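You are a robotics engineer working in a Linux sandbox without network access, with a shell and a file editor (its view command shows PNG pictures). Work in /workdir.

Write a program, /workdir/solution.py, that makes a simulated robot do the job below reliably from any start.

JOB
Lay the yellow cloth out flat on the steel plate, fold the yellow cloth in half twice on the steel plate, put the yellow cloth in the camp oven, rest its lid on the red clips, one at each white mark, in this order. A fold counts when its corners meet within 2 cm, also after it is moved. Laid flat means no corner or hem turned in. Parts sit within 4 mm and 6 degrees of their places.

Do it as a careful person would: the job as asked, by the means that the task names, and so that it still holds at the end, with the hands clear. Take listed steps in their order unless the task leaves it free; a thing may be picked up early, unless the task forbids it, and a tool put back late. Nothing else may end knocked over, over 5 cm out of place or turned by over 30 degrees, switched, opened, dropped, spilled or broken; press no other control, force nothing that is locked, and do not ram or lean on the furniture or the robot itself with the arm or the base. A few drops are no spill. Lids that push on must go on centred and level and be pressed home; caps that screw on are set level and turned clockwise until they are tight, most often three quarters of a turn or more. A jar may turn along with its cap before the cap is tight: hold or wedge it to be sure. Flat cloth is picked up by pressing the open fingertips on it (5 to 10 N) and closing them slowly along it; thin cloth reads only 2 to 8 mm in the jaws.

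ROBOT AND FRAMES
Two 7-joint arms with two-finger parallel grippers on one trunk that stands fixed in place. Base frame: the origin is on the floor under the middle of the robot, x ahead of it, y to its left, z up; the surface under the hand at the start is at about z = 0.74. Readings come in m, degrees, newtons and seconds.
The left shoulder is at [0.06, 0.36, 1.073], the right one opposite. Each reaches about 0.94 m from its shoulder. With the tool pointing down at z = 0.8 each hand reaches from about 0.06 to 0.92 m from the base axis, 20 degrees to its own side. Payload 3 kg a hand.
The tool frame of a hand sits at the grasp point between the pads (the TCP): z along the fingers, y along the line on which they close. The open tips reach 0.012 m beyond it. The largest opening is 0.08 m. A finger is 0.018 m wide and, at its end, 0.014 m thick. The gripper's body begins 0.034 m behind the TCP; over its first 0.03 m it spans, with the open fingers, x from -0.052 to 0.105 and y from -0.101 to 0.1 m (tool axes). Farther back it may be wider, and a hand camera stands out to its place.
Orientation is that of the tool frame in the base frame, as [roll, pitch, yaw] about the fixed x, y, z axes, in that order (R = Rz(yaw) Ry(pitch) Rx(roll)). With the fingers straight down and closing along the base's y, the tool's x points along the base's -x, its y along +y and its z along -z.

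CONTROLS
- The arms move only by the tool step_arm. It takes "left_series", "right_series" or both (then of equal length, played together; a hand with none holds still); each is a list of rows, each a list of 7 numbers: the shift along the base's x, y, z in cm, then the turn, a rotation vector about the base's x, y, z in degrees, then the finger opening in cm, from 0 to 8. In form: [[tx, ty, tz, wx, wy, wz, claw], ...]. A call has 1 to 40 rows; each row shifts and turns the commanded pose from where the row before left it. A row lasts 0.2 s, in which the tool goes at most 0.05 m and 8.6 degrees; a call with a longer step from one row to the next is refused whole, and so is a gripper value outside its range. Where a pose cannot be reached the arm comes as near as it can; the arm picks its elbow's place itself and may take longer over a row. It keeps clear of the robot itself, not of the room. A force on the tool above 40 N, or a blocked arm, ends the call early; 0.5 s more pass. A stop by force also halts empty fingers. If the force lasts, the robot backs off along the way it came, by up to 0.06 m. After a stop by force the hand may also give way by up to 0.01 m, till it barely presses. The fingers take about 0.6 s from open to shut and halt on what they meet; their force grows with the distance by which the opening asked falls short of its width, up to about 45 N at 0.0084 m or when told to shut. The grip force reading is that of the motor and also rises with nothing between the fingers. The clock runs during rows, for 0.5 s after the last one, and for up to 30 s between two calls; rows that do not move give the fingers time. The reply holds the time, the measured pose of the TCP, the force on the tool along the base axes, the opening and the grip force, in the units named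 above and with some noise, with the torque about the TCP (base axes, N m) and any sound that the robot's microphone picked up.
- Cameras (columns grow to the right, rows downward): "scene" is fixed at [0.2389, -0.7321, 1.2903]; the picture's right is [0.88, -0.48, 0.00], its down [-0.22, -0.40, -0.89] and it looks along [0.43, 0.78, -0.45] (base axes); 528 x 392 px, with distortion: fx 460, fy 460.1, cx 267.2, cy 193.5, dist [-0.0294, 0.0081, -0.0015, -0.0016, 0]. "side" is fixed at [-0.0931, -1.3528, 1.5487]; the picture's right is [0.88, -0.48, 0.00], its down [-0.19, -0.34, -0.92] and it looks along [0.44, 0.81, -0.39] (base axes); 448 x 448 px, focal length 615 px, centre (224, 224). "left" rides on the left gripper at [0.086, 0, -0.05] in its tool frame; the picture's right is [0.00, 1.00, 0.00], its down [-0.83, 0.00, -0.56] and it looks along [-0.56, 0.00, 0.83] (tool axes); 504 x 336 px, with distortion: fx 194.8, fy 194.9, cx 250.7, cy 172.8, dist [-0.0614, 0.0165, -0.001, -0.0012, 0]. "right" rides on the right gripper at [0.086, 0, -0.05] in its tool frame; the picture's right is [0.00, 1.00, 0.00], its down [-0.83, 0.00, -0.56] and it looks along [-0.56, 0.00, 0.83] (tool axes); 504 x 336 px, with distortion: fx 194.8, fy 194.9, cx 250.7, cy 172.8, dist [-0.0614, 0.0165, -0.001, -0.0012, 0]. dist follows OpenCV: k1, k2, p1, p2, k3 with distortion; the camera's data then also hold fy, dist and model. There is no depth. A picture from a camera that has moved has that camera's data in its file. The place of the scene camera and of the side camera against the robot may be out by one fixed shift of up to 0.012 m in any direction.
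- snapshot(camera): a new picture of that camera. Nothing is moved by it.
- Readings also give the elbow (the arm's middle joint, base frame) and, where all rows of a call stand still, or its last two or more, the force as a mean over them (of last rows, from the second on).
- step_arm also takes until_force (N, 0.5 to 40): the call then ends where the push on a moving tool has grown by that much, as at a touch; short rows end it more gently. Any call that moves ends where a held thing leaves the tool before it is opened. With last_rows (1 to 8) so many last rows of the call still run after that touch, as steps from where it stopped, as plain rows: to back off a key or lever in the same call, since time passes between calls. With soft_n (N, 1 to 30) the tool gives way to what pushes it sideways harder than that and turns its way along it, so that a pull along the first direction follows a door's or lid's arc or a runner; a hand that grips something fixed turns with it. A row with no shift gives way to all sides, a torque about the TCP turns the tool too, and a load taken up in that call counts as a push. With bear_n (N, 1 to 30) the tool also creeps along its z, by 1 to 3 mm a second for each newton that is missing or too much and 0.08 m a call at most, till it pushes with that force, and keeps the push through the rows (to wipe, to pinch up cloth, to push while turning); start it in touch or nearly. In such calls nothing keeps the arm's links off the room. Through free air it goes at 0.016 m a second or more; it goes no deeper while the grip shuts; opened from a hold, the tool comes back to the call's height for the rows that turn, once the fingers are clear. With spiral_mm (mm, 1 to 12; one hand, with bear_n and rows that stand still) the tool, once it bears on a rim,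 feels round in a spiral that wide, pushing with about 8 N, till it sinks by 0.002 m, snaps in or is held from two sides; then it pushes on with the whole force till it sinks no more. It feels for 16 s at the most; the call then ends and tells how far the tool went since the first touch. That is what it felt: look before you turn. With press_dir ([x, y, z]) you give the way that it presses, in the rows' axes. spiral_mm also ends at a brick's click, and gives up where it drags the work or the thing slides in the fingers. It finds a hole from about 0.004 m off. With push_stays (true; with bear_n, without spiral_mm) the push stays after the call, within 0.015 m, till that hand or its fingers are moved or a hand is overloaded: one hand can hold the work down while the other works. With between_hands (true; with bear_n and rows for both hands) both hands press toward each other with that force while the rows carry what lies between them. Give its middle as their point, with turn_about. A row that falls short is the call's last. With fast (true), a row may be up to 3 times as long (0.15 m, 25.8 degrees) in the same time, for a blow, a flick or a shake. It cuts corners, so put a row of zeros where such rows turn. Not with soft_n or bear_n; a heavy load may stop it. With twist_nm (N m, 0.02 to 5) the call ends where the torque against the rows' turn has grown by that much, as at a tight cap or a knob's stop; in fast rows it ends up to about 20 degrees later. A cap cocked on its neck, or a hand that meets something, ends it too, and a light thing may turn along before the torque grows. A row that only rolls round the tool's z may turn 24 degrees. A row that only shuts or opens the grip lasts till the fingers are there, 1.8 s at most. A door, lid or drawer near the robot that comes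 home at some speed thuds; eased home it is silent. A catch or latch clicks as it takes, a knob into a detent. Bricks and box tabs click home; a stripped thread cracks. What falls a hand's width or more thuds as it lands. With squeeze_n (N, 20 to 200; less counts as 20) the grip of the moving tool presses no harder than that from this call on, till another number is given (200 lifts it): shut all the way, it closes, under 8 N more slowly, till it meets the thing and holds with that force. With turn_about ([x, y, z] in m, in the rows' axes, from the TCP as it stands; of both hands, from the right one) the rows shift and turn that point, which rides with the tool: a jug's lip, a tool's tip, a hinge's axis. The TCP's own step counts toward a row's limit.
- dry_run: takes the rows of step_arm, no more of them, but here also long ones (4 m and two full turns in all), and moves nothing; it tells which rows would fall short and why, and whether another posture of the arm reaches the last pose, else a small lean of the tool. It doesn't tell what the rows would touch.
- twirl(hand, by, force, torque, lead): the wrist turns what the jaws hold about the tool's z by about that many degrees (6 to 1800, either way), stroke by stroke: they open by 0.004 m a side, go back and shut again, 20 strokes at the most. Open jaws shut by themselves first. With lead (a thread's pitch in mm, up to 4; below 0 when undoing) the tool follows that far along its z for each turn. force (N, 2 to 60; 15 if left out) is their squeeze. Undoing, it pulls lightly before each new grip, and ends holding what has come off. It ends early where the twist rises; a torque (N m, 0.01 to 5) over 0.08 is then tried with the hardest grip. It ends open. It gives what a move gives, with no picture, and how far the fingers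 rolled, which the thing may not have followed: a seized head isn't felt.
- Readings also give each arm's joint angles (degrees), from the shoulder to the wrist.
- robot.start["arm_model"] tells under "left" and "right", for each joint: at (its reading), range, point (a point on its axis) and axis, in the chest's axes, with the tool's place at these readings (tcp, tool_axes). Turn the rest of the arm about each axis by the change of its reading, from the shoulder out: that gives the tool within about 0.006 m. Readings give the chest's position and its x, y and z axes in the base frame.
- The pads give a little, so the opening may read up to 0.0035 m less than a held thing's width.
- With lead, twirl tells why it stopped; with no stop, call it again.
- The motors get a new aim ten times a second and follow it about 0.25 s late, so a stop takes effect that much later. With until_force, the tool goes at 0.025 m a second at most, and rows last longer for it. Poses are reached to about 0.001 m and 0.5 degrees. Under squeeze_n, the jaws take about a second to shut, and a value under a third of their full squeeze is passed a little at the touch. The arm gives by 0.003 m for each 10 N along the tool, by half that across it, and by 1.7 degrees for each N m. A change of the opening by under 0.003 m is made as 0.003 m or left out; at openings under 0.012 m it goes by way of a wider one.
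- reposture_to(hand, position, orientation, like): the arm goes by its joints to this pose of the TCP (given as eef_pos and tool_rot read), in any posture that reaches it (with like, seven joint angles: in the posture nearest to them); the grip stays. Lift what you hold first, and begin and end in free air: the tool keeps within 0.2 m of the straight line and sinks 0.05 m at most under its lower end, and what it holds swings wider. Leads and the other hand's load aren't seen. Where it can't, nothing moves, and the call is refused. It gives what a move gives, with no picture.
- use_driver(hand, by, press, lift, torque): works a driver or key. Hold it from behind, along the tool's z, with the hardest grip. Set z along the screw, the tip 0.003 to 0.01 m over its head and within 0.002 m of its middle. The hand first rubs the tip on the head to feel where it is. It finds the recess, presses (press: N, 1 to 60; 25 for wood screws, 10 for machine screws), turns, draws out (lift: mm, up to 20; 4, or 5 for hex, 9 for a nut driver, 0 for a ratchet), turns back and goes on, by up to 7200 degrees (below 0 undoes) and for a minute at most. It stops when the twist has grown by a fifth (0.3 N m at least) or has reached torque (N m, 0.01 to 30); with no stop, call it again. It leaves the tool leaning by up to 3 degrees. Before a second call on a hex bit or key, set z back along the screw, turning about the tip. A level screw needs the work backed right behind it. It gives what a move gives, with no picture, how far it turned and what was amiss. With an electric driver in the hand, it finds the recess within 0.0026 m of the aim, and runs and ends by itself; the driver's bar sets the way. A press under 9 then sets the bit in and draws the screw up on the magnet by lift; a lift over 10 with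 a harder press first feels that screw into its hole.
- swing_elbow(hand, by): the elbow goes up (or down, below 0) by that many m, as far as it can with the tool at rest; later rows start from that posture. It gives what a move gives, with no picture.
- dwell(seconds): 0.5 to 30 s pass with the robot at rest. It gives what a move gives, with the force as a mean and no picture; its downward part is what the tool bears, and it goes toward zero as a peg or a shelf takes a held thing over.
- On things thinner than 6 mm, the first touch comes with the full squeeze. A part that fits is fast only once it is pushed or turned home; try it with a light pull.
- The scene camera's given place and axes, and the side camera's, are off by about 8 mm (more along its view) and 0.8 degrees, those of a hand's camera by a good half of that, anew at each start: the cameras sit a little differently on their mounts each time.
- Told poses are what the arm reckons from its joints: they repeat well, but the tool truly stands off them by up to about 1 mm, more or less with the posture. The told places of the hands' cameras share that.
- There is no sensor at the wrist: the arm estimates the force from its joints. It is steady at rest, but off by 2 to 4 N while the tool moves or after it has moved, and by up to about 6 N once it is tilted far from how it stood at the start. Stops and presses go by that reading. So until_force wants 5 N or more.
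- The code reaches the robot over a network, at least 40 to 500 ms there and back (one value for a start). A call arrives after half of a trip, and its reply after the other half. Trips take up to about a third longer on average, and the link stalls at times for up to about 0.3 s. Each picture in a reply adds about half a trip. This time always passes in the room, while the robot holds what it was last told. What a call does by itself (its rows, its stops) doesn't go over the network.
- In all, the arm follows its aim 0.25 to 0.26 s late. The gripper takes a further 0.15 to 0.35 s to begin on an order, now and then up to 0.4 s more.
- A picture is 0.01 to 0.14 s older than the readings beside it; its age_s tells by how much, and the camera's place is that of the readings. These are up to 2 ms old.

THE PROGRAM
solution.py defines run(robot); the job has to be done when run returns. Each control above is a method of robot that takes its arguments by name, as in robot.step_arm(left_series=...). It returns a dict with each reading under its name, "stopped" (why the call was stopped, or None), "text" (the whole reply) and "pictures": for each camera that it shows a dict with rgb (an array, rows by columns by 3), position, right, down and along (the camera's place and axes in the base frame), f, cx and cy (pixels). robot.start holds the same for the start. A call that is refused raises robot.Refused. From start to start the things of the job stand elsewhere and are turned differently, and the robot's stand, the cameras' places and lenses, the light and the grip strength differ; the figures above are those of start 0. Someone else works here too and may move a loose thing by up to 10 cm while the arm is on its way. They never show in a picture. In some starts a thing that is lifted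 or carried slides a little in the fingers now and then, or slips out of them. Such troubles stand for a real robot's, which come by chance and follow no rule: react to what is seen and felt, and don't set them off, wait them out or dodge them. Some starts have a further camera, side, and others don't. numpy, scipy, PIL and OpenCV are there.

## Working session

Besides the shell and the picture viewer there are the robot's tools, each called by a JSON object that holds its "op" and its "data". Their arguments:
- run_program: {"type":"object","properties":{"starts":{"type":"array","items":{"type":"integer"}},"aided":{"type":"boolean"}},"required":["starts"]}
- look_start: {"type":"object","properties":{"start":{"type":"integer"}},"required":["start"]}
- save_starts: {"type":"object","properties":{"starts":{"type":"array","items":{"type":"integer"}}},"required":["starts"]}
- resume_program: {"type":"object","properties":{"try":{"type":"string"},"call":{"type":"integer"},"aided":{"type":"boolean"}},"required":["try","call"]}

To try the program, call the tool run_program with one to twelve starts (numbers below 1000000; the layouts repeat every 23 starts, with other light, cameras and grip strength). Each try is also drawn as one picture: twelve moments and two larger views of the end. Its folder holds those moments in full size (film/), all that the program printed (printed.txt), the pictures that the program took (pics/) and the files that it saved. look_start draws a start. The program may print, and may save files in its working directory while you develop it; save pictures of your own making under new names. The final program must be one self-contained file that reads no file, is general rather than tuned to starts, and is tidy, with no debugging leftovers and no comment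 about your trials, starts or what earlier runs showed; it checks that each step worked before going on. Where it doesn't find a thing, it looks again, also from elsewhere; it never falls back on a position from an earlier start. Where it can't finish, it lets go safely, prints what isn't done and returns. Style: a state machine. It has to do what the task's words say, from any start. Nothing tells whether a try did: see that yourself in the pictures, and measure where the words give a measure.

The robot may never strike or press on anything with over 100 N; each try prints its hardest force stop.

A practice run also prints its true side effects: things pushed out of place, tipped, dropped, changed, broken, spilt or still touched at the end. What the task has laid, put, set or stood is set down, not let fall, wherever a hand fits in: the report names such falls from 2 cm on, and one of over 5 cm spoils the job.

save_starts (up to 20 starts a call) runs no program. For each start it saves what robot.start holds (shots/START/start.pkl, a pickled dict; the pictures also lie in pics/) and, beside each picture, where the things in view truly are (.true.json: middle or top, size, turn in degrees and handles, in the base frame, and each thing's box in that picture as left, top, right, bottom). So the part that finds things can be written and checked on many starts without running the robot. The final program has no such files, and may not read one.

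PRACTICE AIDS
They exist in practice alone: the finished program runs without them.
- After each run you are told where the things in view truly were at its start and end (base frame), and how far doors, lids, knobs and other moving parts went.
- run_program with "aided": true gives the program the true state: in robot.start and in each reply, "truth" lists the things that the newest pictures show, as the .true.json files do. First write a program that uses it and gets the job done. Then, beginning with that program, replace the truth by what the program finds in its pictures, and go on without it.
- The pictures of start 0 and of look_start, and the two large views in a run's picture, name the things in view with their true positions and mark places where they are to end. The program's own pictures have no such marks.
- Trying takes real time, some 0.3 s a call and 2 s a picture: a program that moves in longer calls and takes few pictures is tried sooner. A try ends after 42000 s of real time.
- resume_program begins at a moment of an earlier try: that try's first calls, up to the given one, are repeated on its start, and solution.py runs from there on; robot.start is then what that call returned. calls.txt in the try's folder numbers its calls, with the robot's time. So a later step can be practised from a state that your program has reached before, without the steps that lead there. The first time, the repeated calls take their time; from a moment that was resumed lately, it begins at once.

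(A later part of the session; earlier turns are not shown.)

```bash
cd /workdir/dev; cat src/50_oven.py src/75_fitter.py
```

```text
# ---------------------------------------------------------------- the oven, its clips and its lid

RIM = 0.128                     # radius of the middle of the oven's wall
WALL = 0.004
MARK = 0.034                    # how far a white mark runs down the wall
RIM_TOP = 0.092                 # heights above the table
LUG_TOP = 0.07
RAIL_TOP = 0.025
OVEN_FLOOR = 0.026
LID_SEAT = 0.089                # of the lid's underside, when it rests on the clips
CLIP = np.array([0.020, 0.013])
CLIP_BACK = 0.005               # how far a clip stands above what it sits on
LID = 0.136                     # the lid's radius, and heights above its underside
LID_TOP = 0.010
LID_EDGE = 0.025
HANDLE = 0.046


@dataclass
class Oven:
    centre: np.ndarray
    yaw: float                  # heading of the white mark at right angles to the lugs; the lid's handle belongs along it

    @property
    def marks(self):
        return self.yaw + 72.0 * np.arange(5)


@dataclass
class Clip:
    place: np.ndarray
    yaw: float                  # of its length
    size: np.ndarray


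@dataclass
class Lid:
    centre: np.ndarray
    yaw: float                  # of its handle
    z: float                    # of its underside


def vote_circle(view, around, reach, radius, z):
    """The likeliest centre of a circle that is darker within than without."""
    step = 0.002
    plan = Plan(view, around, reach + radius + 0.01, z, step)
    slope = np.nan_to_num(np.dstack(np.gradient(cv2.GaussianBlur(plan.colours[..., LIGHT], (5, 5), 0.9))[::-1]))
    slope /= np.maximum(np.linalg.norm(slope, axis=2, keepdims=True), 0.06)
    ticks = np.arange(-int(radius / step) - 3, int(radius / step) + 4) * step
    spokes = np.dstack(np.meshgrid(ticks, ticks))
    radii = np.maximum(np.linalg.norm(spokes, axis=2, keepdims=True), step)
    band = np.exp(-((radii - radius) / 0.002) ** 2)
    kernel = np.float32(spokes / radii * band / band.sum())
    score = sum(cv2.filter2D(slope[..., k], -1, kernel[..., k], borderType=cv2.BORDER_CONSTANT) for k in (0, 1))
    score[np.linalg.norm(plan.xy - around, axis=2) > reach] = -1
    return plan.xy[np.unravel_index(np.argmax(score), score.shape)]


def find_rim(view, around, reach, radius, z):
    """Centre and radius of a round edge, where a dark inner wall meets its light top; None if there is none."""
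    centre = vote_circle(view, around, reach, radius, z)
    angles, offsets = np.arange(0, 360, 1.5), np.arange(-0.005, 0.0051, 0.00025)
    light = view.sample(at(ring(centre, radius + offsets, angles[:, None]), z))[..., LIGHT]
    rise = ndimage.gaussian_filter1d(np.exp(light), 3, axis=1, order=1)
    good = np.isfinite(rise).all(1) & (np.nan_to_num(rise).max(1) > 0.005)
    rise = rise[good]
    peak = np.maximum(rise - 0.6 * rise.max(1, keepdims=True), 0) * (np.abs(offsets - offsets[np.argmax(rise, 1), None]) < 0.002)
    points = ring(centre, radius + peak @ offsets / peak.sum(1), angles[good])
    if len(points) < 50:
        return None

    def gaps(x):
        return np.linalg.norm(points - x[:2], axis=1) - x[2]

    x = least_squares(gaps, np.r_[centre, radius], loss='cauchy', f_scale=0.0007).x
    LOGRIM(len(points), np.mean(np.abs(gaps(x)) < 0.0015), x[2] - radius)
    return (x[:2], x[2]) if np.mean(np.abs(gaps(x)) < 0.0015) > 0.55 and abs(x[2] - radius) < 0.005 else None


def find_marks(view, centre, top):
    """Headings of the five white marks, from their lower ends inside the wall."""
    angles = np.arange(0, 360, 0.25)
    depths = np.linspace(MARK - 0.012, MARK - 0.003, 6)
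    light = np.mean([view.sample(at(ring(centre, RIM - WALL / 2, angles), top - depth))[:, LIGHT] for depth in depths], 0)
    light[unit(angles).T @ (view.place[:2] - centre) > RIM - 0.025] = np.nan
    flanks = np.maximum(np.roll(light, 18), np.roll(light, -18))
    stripe = ndimage.uniform_filter1d(np.nan_to_num(np.clip(light - flanks, 0, 1)), 15, mode='wrap').reshape(5, -1)
    best = np.argmax(stripe.sum(0))
    if (stripe[:, best] > 0.15).sum() < 2:
        raise Trouble('the white marks are not in sight')
    return Oven(centre, angles[best]).marks


def find_oven(view, around, z, yaw=None):
    """The oven from above. A lug tells which mark is which, unless a rough yaw is given."""
    rim = find_rim(view, around, 0.16, RIM - WALL / 2, z + RIM_TOP)
    if rim is None:
        raise Trouble('the oven is not in sight')
    centre = rim[0]
    marks = find_marks(view, centre, z + RIM_TOP)
    if yaw is not None:
        return Oven(centre, min(marks, key=lambda mark: abs(wrap(mark - yaw))))

    def lug(angle):
        if unit(angle) @ (view.place[:2] - centre) < 0.03:
            return 0.0
        spots = ring(centre, RIM + 0.015, angle + np.array([[-8, -4, 0, 4, 8], [15, 16, 17, 18, 19], [-15, -16, -17, -18, -19]]))
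        on, *beside = view.sample(at(spots, z + LUG_TOP)).mean(1) * (4, 0, 1)
        return np.nan_to_num(min(length(on - other) for other in beside))

    lugs = [max(lug(mark - 90), lug(mark + 90)) for mark in marks]
    LOGRIM('lug', *sorted(lugs)[-2:])
    if max(lugs) < 0.15:
        raise Trouble('no lug of the oven is in sight')
    return Oven(centre, marks[np.argmax(lugs)])


def spot_mark(view, around, mark, top):
    """The middle of the rim at a mark, from a camera just inside the wall, which sees the mark as a small patch."""
    step, middle = 0.0002, top - MARK / 2
    ticks = np.arange(-75, 76) * step
    grid = around + ticks[:, None, None] * unit(mark) + ticks[:, None] * unit(mark + 90)
    light = np.nan_to_num(view.sample(at(grid, middle))[..., LIGHT])
    deep = abs((around - view.place[:2]) @ unit(mark)) * MARK / (view.place[2] - middle)
    patch, flank = (ndimage.uniform_filter(light, (2 * int(deep / step / 2) + 1, wide)) for wide in (39, 13))
    patch = ndimage.gaussian_filter(patch - (np.roll(flank, 30, 1) + np.roll(flank, -30, 1)) / 2, 2)[40:-40, 40:-40]
    best = np.unravel_index(np.argmax(patch), patch.shape)
    LOGRIM('patch', patch[best])
    if patch[best] < 0.15:
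        raise Trouble('the white mark is not where it was')
    return grid[40:-40, 40:-40][best] + (WALL / 2 + 0.0002) * unit(mark)


def find_clips(view, around, reach, z):
    """The red things whose tops are at the height z, the nearest to around first."""
    plan = Plan(view, around, reach, z, 0.00025 if reach < 0.05 else 0.001)
    labels, count = ndimage.label((plan.colours[..., GREEN] < -0.36) & (plan.colours[..., WARM] > 0.5))
    clips = []
    for k in range(count):
        points = plan.xy[labels == k + 1]
        if 0.4 < len(points) * plan.step ** 2 / CLIP.prod() < 4:
            middle, along = fit_line(points)
            size = np.sqrt(12) * np.std((points - middle) @ np.array([along, [-along[1], along[0]]]).T, axis=0)
            clips.append(Clip(middle, heading(along), size))
    return sorted(clips, key=lambda clip: length(clip.place - around))


def find_lid(view, around, z):
    """The lid from above, its underside taken to be at the height z."""
    rim = find_rim(view, around, 0.17, LID - WALL, z + LID_EDGE)
    if rim is None:
        raise Trouble('the lid is not in sight')
    ticks = np.arange(-0.02, 0.0201, 0.0005)

    def bar(yaw):
        grid = rim[0] + 0.5 * ticks[:, None, None] * unit(yaw + 90) + ticks[:, None] * unit(yaw)
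        return np.nansum(np.diff(view.sample(at(grid, z + HANDLE))[..., LIGHT].mean(1)) ** 2)

    yaws = np.arange(-90.0, 90)
    bars = ndimage.gaussian_filter1d([bar(yaw) for yaw in yaws], 1.5, mode='wrap')
    if bars.max() <= 5 * np.median(bars):
        raise Trouble('the handle of the lid is not in sight')
    return Lid(rim[0], yaws[np.argmax(bars)], z)


# ---------------------------------------------------------------- handling the oven, the clips and the lid

CAMERA = np.array([0.086, 0.0, -0.05])      # a hand camera's place in its tool frame
CLOSE_UP = 0.125                # the camera's height over a clip or its place
OVERVIEW = 0.24                 # and over the oven or the lid


def leaning(toward):
    """Fingers swung toward a heading, which adds reach and points the camera straight down."""
    return tool(toward + 180, -30)


class Fitter:
    """What the hands do to the oven, the clips and the lid.

    A part and its place are looked at from like poses, so that the camera's errors cancel.
    """

    def __init__(self, arms, plate):
        self.arms, self.z = arms, plate.z

    def look_down(self, hand, xy, z, toward=0.0, opening=None):
        """The view from a camera at this place, or as near to it as the arm reaches."""
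        arm, axes = xy - SHOULDER[hand], leaning(toward)
        place = at(SHOULDER[hand] + arm * min(1.0, (0.89 if z < self.z + 0.24 else 0.84) / length(arm)), z) - axes @ CAMERA
        shift = place - self.arms.tcp(hand)
        if length(shift[:2]) > 0.15 or abs(shift[2]) > 0.07 or np.trace(axes.T @ self.arms.axes(hand)) < 2.9:
            self.arms.travel({hand: Pose(at(place, max(place[2], self.z + 0.17)), axes, opening)})
        self.arms.arrive({hand: Pose(place, axes, opening)})
        return self.arms.look(hand)

    def see_round(self, hand, around, radius, z, back=0.0):
        """A view of a round edge from above its middle, or from so far back; and where that middle is."""
        for _ in range(3):
            view = self.look_down(hand, around - [back, 0], z + OVERVIEW, opening=None if self.arms.holds(hand) else 8)
            around, last = vote_circle(view, around, 0.16, radius, z), around
            if length(around - last) < 0.025:
                break
        return view, around

    def see_oven(self, around, yaw=None, back=0.055):
        """The oven, and the view in which it was found."""
        view, around = self.see_round('right', around, RIM - WALL / 2, self.z + RIM_TOP, back)
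        return find_oven(view, around, self.z, yaw), view

    def see_lid(self, hand, around, z):
        return find_lid(*self.see_round(hand, around, LID - WALL, z + LID_EDGE), z)

    def draw_oven(self, oven, shift, turn):
        """Pinch the oven's wall and draw it along; taken beside the line of pull, it turns by itself."""
        arms, side = self.arms, heading(shift) - np.degrees(np.arcsin(np.clip(0.06 * np.radians(turn) / length(shift), -0.7, 0.7)))

        def way(share, height, opening=None):
            angle = side + share * turn
            return {'right': Pose(at(ring(oven.centre + share * shift, RIM, angle), self.z + RIM_TOP + height), tool(angle - 90), opening)}

        arms.travel(way(0, 0.07, 3))
        arms.arrive(way(0, 0.025))
        if arms.move(way(0, 0.001), step=0.004, until_force=10):
            raise Trouble('the fingers met the rim of the oven')
        arms.work(('right',), [0, 0])
        if not 0.002 < arms.width('right') < 0.01:
            raise Trouble('the wall of the oven is not in the fingers')
        arms.move(way(1, 0.001), step=0.004, turn=2)
        arms.work(('right',), [3, 3])
        arms.rise(('right',), self.z + RIM_TOP + 0.06)

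    def clip_grip(self, xy, toward, z):
        """The pose whose fingertips stand on a rail or rim of height z, at the two ends of a clip at xy."""
        axes = leaning(toward)
        return Pose(at(xy - 0.0025 * unit(toward), z) - TIP * axes[:, 2], axes)

    def see_clip(self, clip, top, toward):
        """A clip from straight above, followed if it is no longer where it was."""
        for _ in range(4):
            view = self.look_down('right', clip.place, top + CLOSE_UP, toward, 3.2)
            seen = find_clips(view, clip.place, 0.13, top)
            if not seen:
                break
            clip = seen[0]
            if length(clip.place - view.place[:2]) < 0.008:
                return find_clips(view, clip.place, 0.018, top)[0]
        raise Trouble('the clip is not in sight')

    def take_clip(self, clip, seat, toward):
        """Lift a clip by its ends off a rail or rim; returns how far ahead of and above the intended grip it is held."""
        arms = self.arms
        clip = self.see_clip(clip, seat + CLIP_BACK, toward)
        LOGCLIP(self, clip)
        if np.abs(clip.size - CLIP).max() > 0.003:
            raise Trouble('a clip does not stand upright')
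        toward += wrap(clip.yaw + 90 - toward, 180)
        arms.move({'right': self.clip_grip(clip.place, toward, seat + 0.03)})
        arms.arrive({'right': self.clip_grip(clip.place, toward, seat + 0.009)}, within=0.0006, step=0.02)
        if arms.move({'right': Pose(arms.tcp('right') - 0.0078 * UP)}, step=0.003, until_force=12):
            raise Trouble('the fingers met the clip too soon')
        arms.work(('right',), [0, 0, 0])
        self.check_clip()
        grip = arms.tcp('right') - self.clip_grip(clip.place, toward, seat).place
        arms.move({'right': Pose(arms.tcp('right') + 0.03 * UP)}, step=0.006)
        self.check_clip()
        return grip[:2] @ unit(toward), grip[2]

    def check_clip(self):
        if abs(self.arms.width('right') - CLIP[0] + 0.001) > 0.003:
            raise Slipped('the clip is not in the fingers')

    def facing(self, oven, mark):
        """The heading, inward or outward, that the right hand leans to at a mark."""
        reach = heading(ring(oven.centre, RIM, mark) - SHOULDER['right']) - 25
        return reach + wrap(mark - reach, 180)

    def see_mark(self, oven, mark):
        seat = self.z + RIM_TOP
        view = self.look_down('right', ring(oven.centre, RIM - 0.014, mark), seat + CLIP_BACK + CLOSE_UP, self.facing(oven, mark))
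        place = spot_mark(view, ring(oven.centre, RIM - WALL / 2, mark), mark, seat)
        LOGMARK(self, place, mark)
        return place

    def set_clip(self, place, seat, toward, grip):
        """Lower the held clip onto a rim or rail, feeling for its slot, and let go once it is borne."""
        arms = self.arms
        for offset in (0, 0.8, -0.8, 1.6, -1.6, 2.4, -2.4, 3.2, -3.2):
            self.check_clip()
            aim = self.clip_grip(place + (grip[0] + offset / 1000) * unit(toward), toward, seat + grip[1])
            arms.arrive({'right': Pose(aim.place + 0.022 * UP, aim.axes)}, within=0.0005, step=0.02)
            borne = arms.move({'right': Pose(arms.tcp('right') - 0.031 * UP)}, step=0.003, until_force=8)
            short = arms.tcp('right')[2] - aim.place[2]
            if borne and abs(short) < 0.006:
                break
            arms.move({'right': Pose(at(arms.tcp('right'), aim.place[2] + 0.024))}, step=0.01)
            if short < 0:
                raise Trouble('there is no rim under the clip')
        else:
            raise Trouble('the clip does not go over the rim')
        OUT.append('%.0f' % (offset * 10))
        arms.work(('right',), [3.2, 3.2])
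        arms.move({'right': Pose(arms.tcp('right') + 0.03 * UP)}, step=0.012)

    def draw_lid(self, lid, goal):
        """Hook the left fingertips behind the lid's raised edge and draw it along the table."""
        arms, way = self.arms, unit(heading(goal - lid.centre))
        axes = leaning(heading(lid.centre - SHOULDER['left']))

        def tips(xy, height):
            return {'left': Pose(at(xy, self.z + height) - TIP * axes[:, 2], axes, 0)}

        hook = lid.centre + (LID - 0.035) * way
        arms.travel(tips(hook, 0.1))
        arms.arrive(tips(hook, 0.04))
        if arms.move(tips(hook, LID_TOP + 0.0075), step=0.004, until_force=10):
            raise Trouble('the fingers met the lid too soon')
        arms.move(tips(goal + (LID - 0.015) * way, LID_TOP + 0.0075), step=0.008)
        arms.move(tips(goal + (LID - 0.025) * way, 0.03), tips(goal + (LID - 0.025) * way, 0.1), step=0.02)

    def lid_grip(self, hand, lid, height=0.0, opening=None):
        yaw = -90 * SIDE[hand] + wrap(lid.yaw + 90 * SIDE[hand], 180)
        return {hand: Pose(at(lid.centre, lid.z + HANDLE - 0.004 + height), tool(yaw), opening)}

    def take_lid(self, hand, lid):
        arms = self.arms
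        arms.travel(self.lid_grip(hand, lid, 0.07, 5))
        arms.arrive(self.lid_grip(hand, lid, 0.035), within=0.001)
        if arms.move(self.lid_grip(hand, lid), step=0.005, until_force=10):
            raise Trouble('the fingers met the lid too soon')
        arms.work((hand,), [0, 0, 0])
        self.check_lid(hand)

    def carry_lid(self, hand, goal):
        """Take the held lid to where the Lid goal says and lower it; returns how far above that it comes to rest."""
        arms, now, aim = self.arms, self.arms.tcp(hand), self.lid_grip(hand, goal, 0.013)[hand]
        yaw = attitude(hand, arms.axes(hand))[2]
        axes = tool(yaw + wrap(goal.yaw - yaw, 180))
        high = max(now[2], aim.place[2] - 0.013)
        high += 0.025 if high > self.z + LID_SEAT else 0.015
        arms.move({hand: Pose(at(now, high))}, step=0.008)
        arms.move({hand: Pose(at(aim.place, high), axes)}, step=0.02, turn=5)
        arms.arrive({hand: Pose(aim.place, axes)}, within=0.001, step=0.006)
        self.check_lid(hand)
        arms.move({hand: Pose(arms.tcp(hand) - 0.02 * UP)}, step=0.002, until_force=8)
        return arms.tcp(hand)[2] - aim.place[2] + 0.013

    def leave_lid(self, hand):
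        self.arms.work((hand,), [2, 3, 4, 5])
        self.arms.move({hand: Pose(self.arms.tcp(hand) + 0.06 * UP)}, step=0.02)

    def check_lid(self, hand):
        if not 0.008 < self.arms.width(hand) < 0.016:
            raise Slipped('the handle of the lid is not in the fingers')
```

```bash
cd /workdir/dev; for f in seq.py folds.py ctx.sh mont.py strip.py /tmp/f2.py; do echo "## $f"; cat $f; done; ls; ls runs | tail -20; ls /workdir; nproc
```

```text
## seq.py
exec(open('/workdir/dev/lib.py').read())
# seq.py cols size run_start:first-last ...
ims=[]; cols=int(sys.argv[1]); size=int(sys.argv[2])
for a in sys.argv[3:]:
    r,rg=a.split(':'); lo,hi=map(int,rg.split('-')); last=None
    V=[(n,newview(f)) for n in range(lo,hi+1) for f in ['/workdir/runs/%s/v%03d.pkl'%(r.replace('_','_start'),n)] if glob.glob(f)]
    V=[(n,v) for n,v in V if v.tag=='inspect']
    for i,(n,v) in enumerate(V):
        try: c=Cloth(v,v.plate.point(-0.03,0.04),0.215,v.plate)
        except Trouble: continue
        if last is not None and abs(c.area-last.area)<0.001 and length(c.centre-last.centre)<0.004: continue
        last=c; ims.append(cv2.resize(draw_cloth(v,c,'%s %d'%(r[4:],n)),(size,size),interpolation=cv2.INTER_AREA))
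tile(ims,cols)
## folds.py
exec(open('/workdir/dev/lib.py').read())
np.set_printoptions(precision=0,suppress=True,linewidth=200)
ims=[]
def T(v):
    t=[t for t in v.truth if t['name']=='yellow cloth']; return t and (np.array(t[0]['own_corners']),t[0]['lies_open'])
def pic(v,c,r,z,lab,TT):
    pl=Plan(v,c,r,z,r/110); im=rgbplan(v,pl).copy()
    for q in TT: cv2.circle(im,tuple(np.round((q[:2]-pl.origin)/pl.step).astype(int).tolist()),2,(255,0,0),-1)
    im=np.ascontiguousarray(im.transpose(1,0,2)[::-1,::-1]); cv2.putText(im,lab,(3,12),0,0.45,(0,255,255)); ims.append(im)
for d in sorted(glob.glob('/workdir/runs/%s_start*'%sys.argv[1]),key=lambda s:int(s.split('start')[1])):
    V=[(f[-7:-4],newview(f)) for f in sorted(glob.glob(d+'/v*.pkl'))]; V=[(n,v) for n,v in V if v.tag in('inspect','check_stowed','check_corners') and T(v)]
    flat=strip=order=None; s=d.split('start')[1]; prev=''
    for n,v in V:
        P,o=T(v)
        if v.tag=='check_corners': flat=P; strip=None; continue
        if flat is None: continue
        # order: NL(top,left) FL(bottom,left) FR NR
        c=flat.mean(0); order=[int(np.argmax((flat-c)[:,:2]@a)) for a in ((-1,1),(1,1),(1,-1),(-1,-1))]; Q=P[order]*1000
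        if o>0.85: continue
        if strip is None:
            strip=Q; sv=(n,v,P); print(s,n,'strip top-bottom L',Q[0]-Q[1],'R',Q[3]-Q[2],'yaw %.0f'%(heading(Q[0]-Q[3])-90)); prev='s'; continue
        if prev=='s' and o>0.42 and np.abs(Q-strip).max()<30: continue
        if prev=='s':
            pic(sv[1],sv[1].plate.point(-0.1,0.04),0.155,0.742,s+'/'+sv[0],sv[2]); pic(v,v.plate.point(-0.1,0.04),0.11,0.745,s+'/'+n,P)
            print('     ',n,'stack rel. to mean: Lout',Q[0]-Q.mean(0),'Lin',Q[1]-Q.mean(0),'Rin',Q[2]-Q.mean(0),'Rout',Q[3]-Q.mean(0)); prev='k'
        elif v.tag=='check_stowed':
            pic(v,P.mean(0)[:2]+[0.03,0.08],0.14,0.77,s+'/'+n+' oven',P); print('     ',n,'oven               : Lout',Q[0]-Q.mean(0),'Lin',Q[1]-Q.mean(0),'Rin',Q[2]-Q.mean(0),'Rout',Q[3]-Q.mean(0))
tile(ims,9)
## ctx.sh
#!/bin/bash
# ctx.sh run_start pattern nbefore [nth]
grep -v '^    \|^  File\|^Traceback\|^<run_path\|^$\|^Box\|^rim \| *dtype' /workdir/runs/$1/log.txt | sed 's/ (the readings.*//; s/; the commanded.*//; s/: the force on the tool passed its limit//; s/, approached as far as the arm can//' > /tmp/l.txt
n=$(grep -n "$2" /tmp/l.txt | sed -n "${4:-1}p" | cut -d: -f1); sed -n "$((n-$3)),$((n+${5:-0}))p" /tmp/l.txt | cut -c1-175
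## mont.py
import sys,cv2,numpy as np,glob
# mont.py cols scale files...
cols=int(sys.argv[1]); w=int(sys.argv[2]); fs=sys.argv[3:]
ims=[]
for f in fs:
    im=cv2.imread(f); h=int(w*0.72); s=min(w/im.shape[1],h/im.shape[0]); im=cv2.resize(im,None,fx=s,fy=s,interpolation=cv2.INTER_AREA if s<1 else cv2.INTER_CUBIC)
    o=np.zeros((h,w,3),np.uint8); o[:im.shape[0],:im.shape[1]]=im[:h,:w]; cv2.putText(o,f.split('/')[-1][:-4],(3,14),0,0.5,(0,255,255),1); ims.append(o)
while len(ims)%cols: ims.append(np.zeros_like(ims[0]))
cv2.imwrite('/tmp/c.png',np.vstack([np.hstack(ims[i:i+cols]) for i in range(0,len(ims),cols)]))
## strip.py
exec(open('/workdir/dev/lib.py').read())
# usage: strip.py run [scale] [tag prefixes] [starts]
run=sys.argv[1]; sc=float(sys.argv[2]) if len(sys.argv)>2 else 0.7
tags=tuple(sys.argv[3].split(',')) if len(sys.argv)>3 else ('flat','slid','fold')
only=sys.argv[4].split(',') if len(sys.argv)>4 else None
rows=[]
for d in sorted(glob.glob('/workdir/runs/%s_start*'%run),key=lambda s:int(s.split('start')[1])):
    if only and d.split('start')[1] not in only: continue
    ims=[]
    for f in sorted(glob.glob(d+'/v*.pkl')):
        v=newview(f)
        if not v.tag.startswith(tags) or v.plate is None: continue
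        cen=v.plate.point(-0.02,0.02) if not v.tag.startswith('heap') else (0.68,0.53)
        try: im=draw_cloth(v,Cloth(v,cen,0.21,v.plate),d.split('start')[1]+' '+f[-7:-4]+' '+v.tag)
        except Trouble: im=np.ascontiguousarray(rgbplan(v,Plan(v,cen,0.21,0.74,0.001)).transpose(1,0,2)[::-1,::-1])
        ims.append(cv2.resize(im,None,fx=sc,fy=sc,interpolation=cv2.INTER_AREA))
    if ims: rows.append(ims)
W=int(2000/rows[0][0].shape[1]); n=max(map(len,rows)); z=rows[0][0]*0
if n<=W//2:
    tile([i for r in rows for i in r+[z]*(n-len(r))],n*(W//n))
else:
    n=min(n,W); tile([i for r in rows for i in r+[z]*(-len(r)%n)],n)
## /tmp/f2.py
import glob,re,sys
for f in sorted(glob.glob('/workdir/runs/%s_start*/log.txt'%sys.argv[1])):
    L=open(f).read().split('\n')
    for i,l in enumerate(L):
        if "'bear_n': 6" in l and ' r(' in l:
            def g(l,h):
                m=re.search(h+r'\((\S+) (\S+) (\S+)\) \S+ \S+ w(\S+) F\((.*?)\)',l); return m and '%s z%s w%s F%s'%(m[1],m[3],m[4],m[5].replace(' ',','))
            j=next(k for k in range(i+1,i+12) if ' r(' in L[k])
            if 'stopped' in L[j] and 'blocked' in L[j]: continue
            nx=[x for x in L[j+1:j+7] if ' r(' in x and ' l(' in x]
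            print(f.split('start')[1][:2],'| press',g(l,'r'),'| L',g(L[j-2],'l'),'| slid',g(L[j],'l'),g(L[j],'r'),'stop' if 'stopped' in L[j] else '','| up',*re.findall(r' w(\S+)',nx[0] if nx else ''))
base0.py
base1.py
cam0.py
ctx.sh
errs.sh
exp1.py
exp10.py
exp11.py
exp12.py
exp13.py
exp14.py
exp15.py
exp16.py
exp17.py
exp18.py
exp19.py
exp2.py
exp20.py
exp21.py
exp22.py
exp23.py
exp24.py
exp25.py
exp26.py
exp27.py
exp28.py
exp3.py
exp4.py
exp5.py
exp6.py
exp7.py
exp8.py
exp9.py
folds.py
hp.py
hq.py
ik.py
lib.py
m023.pkl
mk.sh
mont.py
moved.py
pics3.py
queue.txt
seq.py
src
src_old1
strip.py
t_cal.py
tail0.py
top.py
undefined.py
zoom.py
dev
pics
runs
shots
solution.py
start0
2ls: cannot access 'runs': No such file or directory
```

```bash
cd /workdir/dev; cat lib.py; python3 folds.py 068; grep OUT ../runs/068_start*/log.txt | sed 's/.*068_//; s/log.txt:OUT//' | cut -c1-700
```

```text
import glob, pickle, json, sys
exec(''.join(open(f).read() for f in sorted(glob.glob('/workdir/dev/src/*.py'))))
def LOGRIM(*a): pass
def oldview(path, mount=np.zeros(6)):
    o=pickle.load(open(path,'rb')); h,c=list(o['pictures'].items())[0]; s=o['state']
    v=View(c,np.array(s[h+'_eef_pos']),Rotation.from_euler('xyz',s[h+'_tool_rot'],degrees=True).as_matrix(),s[h+'_grip_width'],mount,np.array([0.1,0,4.5]))
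    v.rgb=c['rgb']; v.truth=o.get('truth',[]); v.hand=h; v.tcp=np.array(s[h+'_eef_pos']); v.R=Rotation.from_euler('xyz',s[h+'_tool_rot'],degrees=True).as_matrix(); return v
def rgbplan(v,plan):
    px=v.project(at(plan.xy,plan.z)).astype('f4'); return cv2.remap(v.rgb[:,:,::-1],px,None,cv2.INTER_CUBIC)
def tile(ims,cols,path='/tmp/c.png'):
    h=max(i.shape[0] for i in ims); w=max(i.shape[1] for i in ims); out=[]
    for i in ims:
        o=np.zeros((h,w,3),np.uint8); o[:i.shape[0],:i.shape[1]]=i; out.append(o)
    while len(out)%cols: out.append(out[0]*0)
    cv2.imwrite(path,np.vstack([np.hstack(out[i:i+cols]) for i in range(0,len(out),cols)]))

def draw_cloth(v,c,label=''):
    im=rgbplan(v,c.plan).copy(); P=lambda p:tuple(np.round((np.asarray(p)[:2]-c.plan.origin)/c.plan.step).astype(int).tolist())
    for p in c.outline[::2]: im[P(p)[1],P(p)[0]]=(255,255,0)
    H=c.hems(1 if 'heap' in label else 2)
    for h in H:
        cv2.line(im,P(h.start),P(h.end),(0,0,255) if h.shade>0 else (255,0,255),2)
        if h.leg_at_start: cv2.circle(im,P(h.start),5,(0,255,0),2)
    for t in getattr(v,'truth',[]):
        if t['name']=='yellow cloth':
            for p in t['own_corners']: cv2.circle(im,P(p),3,(255,0,0),-1)
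    im=np.ascontiguousarray(im.transpose(1,0,2)[::-1,::-1])
    cv2.putText(im,'%s %.2f %s'%(label,c.area/CLOTH**2,'' if c.whole else 'cut'),(4,14),0,0.5,(0,255,255))
    cv2.putText(im,' '.join('%.0f'%(h.span*1000) for h in H),(4,32),0,0.5,(0,255,255))
    return im

def newview(path):
    o=pickle.load(open(path,'rb')); v=oldview(path,o['mount']); v.tag=o['tag']; v.plate=Plate(**o['plate']) if o['plate'] else None; return v
_dc=draw_cloth
def draw_cloth(v,c,label=''):
    im=_dc(v,c,label); n=im.shape[0]-1
    g=max(c.hem_grips(),key=lambda g:g.worth-0.0004*abs(wrap(g.yaw)),default=None)
    if g and 'heap' not in label:
        for p,o in zip(g.points,g.corners):
            q=(p-c.plan.origin)/c.plan.step; cv2.drawMarker(im,(int(n-q[1]),int(n-q[0])),(0,160,0) if o else (0,0,0),cv2.MARKER_TILTED_CROSS,12,3)
    return im
3 020 strip top-bottom L [-2. -3. 11.] R [-4. -5.  1.] yaw -0
      022 stack rel. to mean: Lout [ 1.  0. 10.] Lin [-5.  0. -2.] Rin [-2.  3. -3.] Rout [ 7. -4. -4.]
3 054 strip top-bottom L [-2. -4.  9.] R [-3. -2.  1.] yaw -1
      056 stack rel. to mean: Lout [-5.  4.  9.] Lin [-8.  1. -1.] Rin [ 3. -2. -3.] Rout [11. -4. -4.]
      058 oven               : Lout [ 6. -8. -2.] Lin [ 4. -8. -2.] Rin [-2.  4.  2.] Rout [-8. 12.  2.]
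5 040 strip top-bottom L [-3.  2.  4.] R [-5.  2. 10.] yaw -1
      042 stack rel. to mean: Lout [-0. -2.  4.] Lin [-2. -1.  2.] Rin [-1.  4. -2.] Rout [ 4. -1. -4.]
5 077 strip top-bottom L [188. -42.   1.] R [195. -20.   5.] yaw -12
5 100 strip top-bottom L [-2.  2.  6.] R [-6. 11.  9.] yaw -2
      102 stack rel. to mean: Lout [ 0. -2.  6.] Lin [ 0. -3.  1.] Rin [-4.  4. -1.] Rout [ 4.  0. -5.]
      104 oven               : Lout [-2. -8. -8.] Lin [-2. -7. -6.] Rin [ 6. -0. -2.] Rout [-2. 16. 14.]
6 018 strip top-bottom L [-2.  0.  2.] R [-5.  3.  1.] yaw 1
      019 stack rel. to mean: Lout [ 4. -6.  3.] Lin [-4. -1.  0.] Rin [-4.  4. -1.] Rout [ 4.  2. -2.]
6 033 strip top-bottom L [-1.  0.  2.] R [-5.  4.  2.] yaw 1
      034 stack rel. to mean: Lout [ 1. -2.  4.] Lin [-4.  1.  2.] Rin [-2.  3. -2.] Rout [ 5. -2. -4.]
6 051 strip top-bottom L [ -4. -54.   6.] R [-4.  2.  1.] yaw 1
      052 stack rel. to mean: Lout [103.  -8.   2.] Lin [-67. -80.  -2.] Rin [-75.  15.  -2.] Rout [40. 72.  1.]
6 067 strip top-bottom L [-5.  2.  1.] R [-4.  5.  0.] yaw 1
      068 stack rel. to mean: Lout [ 22. -32.  -0.] Lin [-19.  24.   1.] Rin [-19.  26.  -0.] Rout [ 17. -18.  -0.]
7 024 strip top-bottom L [  9. -11.  10.] R [-4. -1.  1.] yaw -3
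      026 stack rel. to mean: Lout [8. 8. 9.] Lin [-7. -2. -2.] Rin [-5.  2. -3.] Rout [ 4. -6. -4.]
      032 oven               : Lout [ 6.  5. -4.] Lin [  0. -11.   0.] Rin [ 2. -2.  1.] Rout [-8.  7.  2.]
8 041 strip top-bottom L [ 1. -5.  3.] R [-5. -2.  1.] yaw -1
      043 stack rel. to mean: Lout [ 19. -32.  -0.] Lin [-22.  35.   3.] Rin [-20.  42.  -1.] Rout [ 23. -45.  -1.]
8 060 strip top-bottom L [-12.   5.   1.] R [-1.  9.  8.] yaw -6
9 023 strip top-bottom L [-3.  7.  4.] R [-14.   7.   7.] yaw 6
      024 stack rel. to mean: Lout [ 16. -26.   3.] Lin [-16.  21.  -0.] Rin [-19.  29.  -1.] Rout [ 18. -25.  -1.]
9 039 strip top-bottom L [7. 9. 1.] R [-5. 10.  2.] yaw -7
10 019 strip top-bottom L [-3. -1.  6.] R [-4. -3.  1.] yaw 1
      020 stack rel. to mean: Lout [ 2. -2.  6.] Lin [-8.  4. -1.] Rin [-4.  6. -3.] Rout [ 9. -9. -3.]
      025 oven               : Lout [-1. -5. -3.] Lin [ 7. -7. -1.] Rin [6. 1. 0.] Rout [-12.  12.   3.]
start10/ 0.32 0.67 drawn98 0.79 s21/6 0.79 out161 1.01 sm 1.05 E(6 6 2 2) F1[5 7] F2[21]4.2/3.6 F2[21]4.2/3.6 OV[27]4.2 0/0.4 0/1.5 0/0.2 0/0.4 0/2.0 dz0 dz0 lid(1 0 69)0/0
start3/ 0.33 0.57 drawn95 0.78 out160 1.06 sm 1.05 E(3 11 2 4) F1[6 12] F2[16]2.6/3.5 F2[16]2.6/3.5 !offer F2[15]2.6/3.5 unfold 0.44 s108/42 0.44 drawn86 0.67 drawn119 0.68 drawn122 0.67 drawn118 0.67 drawn116 0.67 drawn120 0.68 drawn120 0.87 s21/12 0.82 out197 1.06 sm 0.99 drawn202 0.97 out197 1.07 sm 1.06 E(3 12 2 2) 1.06 E(3 10 3 2) F1[4 10] F2[22]3.5/2.0 OV[26]4.3 !check_clips !check_clips !check_clips !check_clips !check_clips !check_clips !check_clips !check_clips !check_clips -8/0.2 !check_clips !check_clips !check_clips !check_clips !check_clips !check_clips !check_clips !check_clips !check_clips !check_clips !check_clips !check_clips !check_clips !check_clips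 !check_clips !check_cli
start4/ 0.32 0.67 drawn135 0.78 s30/12 0.78 out195 0.92 sm 0.91 drawn154 0.83 out159 0.96 sm 0.94 drawn176 0.88 out194 0.96 sm 0.96 drawn194 0.84 out165 0.99 sm 0.95 drawn176 0.88 !spread 0.82 0.42 0.47 0.52 0.37 0.48 0.45 0.46 0.45 0.47 !hang 0.47 0.46 0.46 0.49 !hang 0.49
start5/ 0.32 0.65 drawn85 0.71 out167 0.84 0.41 0.49 0.60 out162 0.91 sm 0.93 s15/30 0.92 s0/12 0.91 drawn195 0.91 s21/18 0.90 out195 1.06 sm 1.03 drawn195 0.97 out198 1.00 sm 1.06 !check_corners 1.06 E(2 3 12 6) F1[5 11] F2[8]3.0/4.2 F2[8]3.0/4.2 !offer F2[9]3.0/4.2 unfold 0.46 0.57 !spread 0.26 0.55 0.47 !hang 0.48 !hang 0.47 0.35 0.53 s96/0 0.48 !spread 0.25 0.46 0.39 0.55 s45/-36 0.55 drawn92 0.76 out196 1.05 sm 1.05 E(6 5 12 29) 1.06 E(7 4 10 27) !iron 1.05 sm 1.06 E(6 4 12 21) drawn188 0.92 s15/6 0.92 out195 1.05 sm 1.05 !check_corners 1.05 E(7 7 4 9) !iron 1.05 E(7 6 4 9) !iron 1.04 drawn201 0.94 out196 1.01 sm 1.06 E(7 4 14 8) 1.06 sm 1.06 E(6 6 13 9) F1[7 15] F2[12]4.6/3.8 OV[33]4.6
start6/ 0.32 0.77 s30/-12 0.78 out184 1.04 sm 1.06 E(9 4 3 5) F1[3 6] F2[14]4.6/4.0 F2[14]4.6/4.0 !offer F2[16]4.6/4.0 unfold 0.50 s64/42 0.50 drawn97 0.79 s21/-12 0.77 out195 1.06 sm 1.06 E(4 5 9 2) F1[2 7] F2[11]2.9/3.4 !offer F2[10]2.9/3.4 unfold 0.44 s75/42 0.44 drawn140 0.83 s21/12 0.81 out174 1.06 sm 1.05 E(9 16 3 5) !fold_once 1.05 E(9 16 3 5) 1.05 E(9 13 3 5) F1[5 54] unfold 0.49 0.56 s45/-42 0.55 drawn89 0.82 s15/6 0.81 out187 1.05 sm 1.05 E(6 4 7 7) !fold_once 1.05 E(6 4 7 7) F1[5 6] F2[71]4.4/2.1 unfold 0.48 0.40 0.37 !hang !inspect !inspect !inspect !inspect !inspect !inspect !inspect !inspect !inspect !inspect !inspect !inspect !inspect !inspect !inspect !inspect !inspect !inspe
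start7/ 0.32 0.63 drawn112 0.82 s30/0 0.82 out178 1.04 sm 1.05 !check_corners 1.05 E(3 19 2 3) !iron 1.05 E(3 19 3 3) F1[4 17] F2[21]4.2/4.2 F2[21]4.2/4.2 OV[20]4.6 !check_clips !check_clips !check_clips !check_clips !check_clips !check_clips !check_clips !check_clips !check_clips !check_clips !check_clips !check_clips !check_clips !check_clips !check_clips !check_clips !check_clips !check_clips !check_clips !check_clips !check_clips !check_clips !check_clips !check_clips !check_clips !check_clips !check_clips !check_clips !check_clips
start8/ 0.32 0.65 drawn109 0.81 s15/6 0.80 out183 0.92 sm 0.93 0.42 0.47 !hang 0.45 0.34 0.36 0.40 0.36 s87/6 0.36 drawn92 0.65 out137 0.68 0.61 s21/24 0.61 drawn105 0.90 s21/6 0.89 out194 0.97 sm 1.02 !check_corners 1.02 E(3 8 2 1) F1[5 6] F2[97]2.9/2.3 unfold 0.52 s42/42 0.51 out159 0.87 sm 0.93 0.44 0.44 s21/-48 0.44 drawn88 0.60 s15/30 0.59 s0/12 0.59 out172 1.03 sm 1.04 E(2 7 8 3) F1[12 13] !fold_again F1[12 13] !fold_again F1[12 13] !fold_again F1[12 13] !fold_again F1[12 13] !fold_again F1[12 13] !fold_again F1[12 13] !fold_again F1[12 13] !fold_again F1[12 13] !fold_again F1[12 13]
start9/ 0.32 0.65 s15/-48 0.65 drawn121 0.81 out173 1.07 sm 1.07 E(5 7 6 3) !fold_once 1.07 E(6 7 6 3) F1[9 17] F2[65]2.9/2.3 unfold 0.46 s54/30 0.47 drawn144 0.47 unfold 0.61 drawn131 0.82 out195 1.05 sm 1.06 !check_corners 1.06 !check_corners 1.06 E(8 4 3 5) F1[11 11] !fold_again F1[11 11] !fold_again F1[11 11] !fold_again F1[11 11] !fold_again F1[11 11] !fold_again F1[11 11] !fold_again F1[11 11] !fold_again F1[11 11] !fold_again F1[11 11] !fold_again F1[11 11]
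```

View /workdir/start0/pics/000_scene.png

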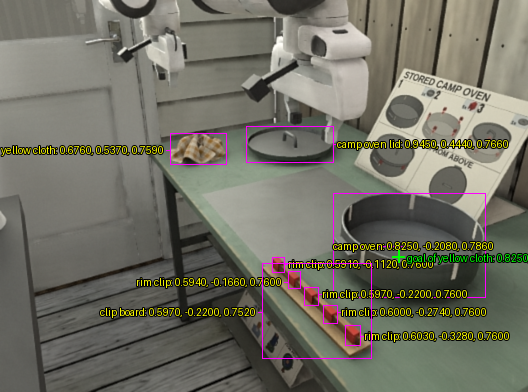

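```bash
cd /workdir/dev; ./ctx.sh 068_start7 'check_clips: it is not' 45 1 | cut -c1-150
```

```text
  481.6 r(700 -256 989) q17/-29/14 y180 w80.1 F(-1 -1 -1)  
  484.0 r(549 -237 913) q7/-82/4 y180 w80.1 F(1 -0 1)  
  485.1 r(548 -239 856) q7/-111/4 y180 w80.1 F(-1 -0 -2)  
look 34 take_clip right 485.1 (776 -350 773)(786 -359 772)(785 -368 771)(791 -352 767) 0.27 0.79
  486.8 r(549 -344 811) q16/-146/5 y180 w32.2 F(-0 -0 -1)  
look 35 take_clip right 486.8 (776 -350 773)(786 -359 772)(785 -368 771)(791 -352 767) 0.27 0.79
clip [-0.7 -0.2] 0.4 [19.6 12.5]
  487.7 r(591 -347 808) q12/-141/1 y182 w32.2 F(-2 -2 0)  
  488.8 r(591 -348 787) q14/-144/3 y181 w32.2 F(-2 1 -0)  
  490.0 r(591 -348 780) q15/-145/4 y181 w32.2 F(-1 -1 1) {'until_force': 12} 
  491.5 r(591 -348 779) q15/-145/4 y181 w18.2 F(-0 -1 1)  
  493.3 r(591 -348 809) q12/-141/1 y181 w18.2 F(1 0 -3)  
  495.2 r(591 -349 929) q-34/-136/-18 y181 w18.2 F(-1 0 0)  
  496.7 r(591 -347 930) q-34/-136/-18 y181 w18.2 F(-1 -1 0)  
REFUSED [25.3, 17.1, -33.8, 121.5, -136.5, -18.4, -44.8]
REFUSED [25.3, 17.1, -33.8, 121.5, -136.5, -18.4, -44.8]
  498.5 r(684 -271 979) q-26/-163/-33 y180 w18.2 F(-0 -0 0)   right hand out of reach: row 4 (row 4: joint 5, 6 at its end (1 is at the shoulder); sho
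  499.2 r(688 -271 979) q-26/-163/-33 y180 w18.2 F(-2 -1 0)   right hand out of reach: row 1 (row 1: joint 5, 6 at its end (1 is at the shoulder); sho
  500.9 r(610 -385 988) q-34/-150/-27 y180 w18.2 F(-1 1 0)  
look 36 check_clips right 500.9 (776 -350 773)(786 -359 772)(785 -368 771)(791 -352 767) 0.27 0.79
  501.8 r(610 -385 988) q-34/-150/-27 y180 w18.2 F(-2 0 1)  
REFUSED [22.8, 16.3, -34.1, 111.6, -150.5, -27.3, -30.9]
REFUSED [22.8, 16.3, -34.1, 111.6, -150.5, -27.3, -30.9]
  503.5 r(681 -283 987) q-26/-164/-33 y180 w18.2 F(-1 -0 -2)   right hand out of reach: row 4 (row 4: joint 5, 6 at its end (1 is at the shoulder); sh
  504.2 r(681 -283 987) q-26/-164/-33 y180 w18.2 F(-1 -0 -2)  
REFUSED [26.8, 29.5, -25.7, 90.5, -164.2, -32.9, -3.6]
REFUSED [26.8, 29.5, -25.7, 90.5, -164.2, -32.9, -3.6]
  505.1 r(682 -273 988) q-26/-164/-32 y180 w18.2 F(-1 -0 -0)   right hand out of reach: row 1 (row 1: joint 5, 6 at its end (1 is at the shoulder); sh
  505.8 r(682 -273 988) q-26/-164/-32 y180 w18.2 F(-0 -0 -1)  
REFUSED [28.4, 29.6, -26.4, 90.4, -164.5, -32.5, -2.2]
REFUSED [28.4, 29.6, -26.4, 90.4, -164.5, -32.5, -2.2]
  508.2 r(581 -116 989) q-51/-164/-33 y180 w18.2 F(-0 -1 -1)  
  509.8 r(580 -115 988) q-51/-164/-33 y180 w18.2 F(1 -1 -0)  
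  510.7 r(581 -115 989) q-52/-164/-33 y180 w18.2 F(0 -1 -2)  
look 37 check_clips right 510.7 (776 -350 773)(786 -359 772)(785 -368 771)(791 -352 767) 0.27 0.79
  511.6 r(581 -115 989) q-52/-164/-33 y180 w18.2 F(0 -1 -2)  
REFUSED [70.7, 29.6, -51.5, 100.8, -163.9, -32.8, 17.4]
  514.1 r(672 -240 987) q-32/-162/-33 y180 w18.2 F(-1 -0 -0)  
  515.1 r(672 -240 987) q-32/-162/-33 y180 w18.2 F(-1 -0 -0)  
look 38 check_clips right 515.1 (776 -350 773)(786 -359 772)(785 -368 771)(791 -352 767) 0.27 0.79
  515.9 r(674 -242 988) q-32/-162/-33 y180 w18.2 F(-2 -0 -0)   right hand out of reach: row 1 (row 1: joint 5, 6 at its end (1 is at the shoulder); sh
  516.7 r(674 -242 988) q-32/-162/-33 y180 w18.2 F(-2 -0 -0)  
REFUSED [35.5, 30.4, -31.5, 90.8, -162.1, -32.9, -0.8]
REFUSED [35.5, 30.4, -31.5, 90.8, -162.1, -32.9, -0.8]
  517.6 r(670 -221 988) q-33/-163/-32 y180 w18.2 F(-1 -1 -0)   right hand out of reach: row 1 (row 1: joint 5, 6 at its end (1 is at the shoulder); sh
check_clips: it is not to be found
```

```bash
cd /workdir/dev; cat ik.py; grep -i -m3 "refus" ../runs/068_start7/calls.txt | cut -c1-400; ls ../runs/068_start7 | head -20 | tr '\n' ' '
```

```text
exec(open('/workdir/dev/lib.py').read())
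S0=pickle.load(open('/workdir/shots/0/start.pkl','rb'))
AM=S0['arm_model']
for m in AM.values():
    if isinstance(m,dict) and 'at' in m: m['joints']=[{k:m[k][i] for k in ('at','range','point','axis')} for i in range(7)]
def fk(h,q):
    m=AM[h]; R=np.eye(3); t=np.zeros(3); J=[]
    for j,a in zip(m['joints'],q):
        ax=R@np.array(j['axis']); p=R@np.array(j['point'])+t; J.append((ax,p))
        Q=Rotation.from_rotvec(ax*np.radians(a-j['at'])).as_matrix(); R=Q@R; t=Q@(t-p)+p
    return R@np.array(m['tcp'])+t+[0,0,1.0731], R@np.array(m['tool_axes']).T, J
def ik(h,p,A,seeds=None,margin=3):
    rg=np.array([j['range'] for j in AM[h]['joints']],float); lo,hi=rg[:,0]+margin,rg[:,1]-margin
    lo[3]=max(lo[3],28)
    def res(q):
        x,R,_=fk(h,q); return np.r_[(x-p)*1000,Rotation.from_matrix(R@A.T).as_rotvec(degrees=True)*3]
    def jac(q):
        x,R,J=fk(h,q); return np.array([np.r_[np.cross(ax,x-[0,0,1.0731]-pp)*1000*np.pi/180,ax*3] for ax,pp in J]).T
    best=None
    inward=-SIDE[h]*heading(p[:2]-SHOULDER[h]); roll=inward+SIDE[h]*attitude(h,A)[2]
    for s in seeds or [[inward-o,45,o,70,0,50,np.clip(roll,-200,110)] for o in (0,40,-40)]:
        r=least_squares(res,np.clip(s,lo+.1,hi-.1),jac,bounds=(lo,hi),max_nfev=60)
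        if best is None or r.cost<best.cost: best=r
        if r.cost<0.01: break
    return np.sqrt(2*best.cost),best.x
def truth(s,name):
    d=json.load(open('/workdir/shots/%d/pics/000_scene.true.json'%s)); d=d if isinstance(d,list) else d['things']
    return [t for t in d if t['name']==name]
calls.txt film film.png log.txt pics printed.txt solution.py v001.pkl v002.pkl v003.pkl v004.pkl v005.pkl v006.pkl v007.pkl v008.pkl v009.pkl v010.pkl v011.pkl v012.pkl v013.pkl 
```

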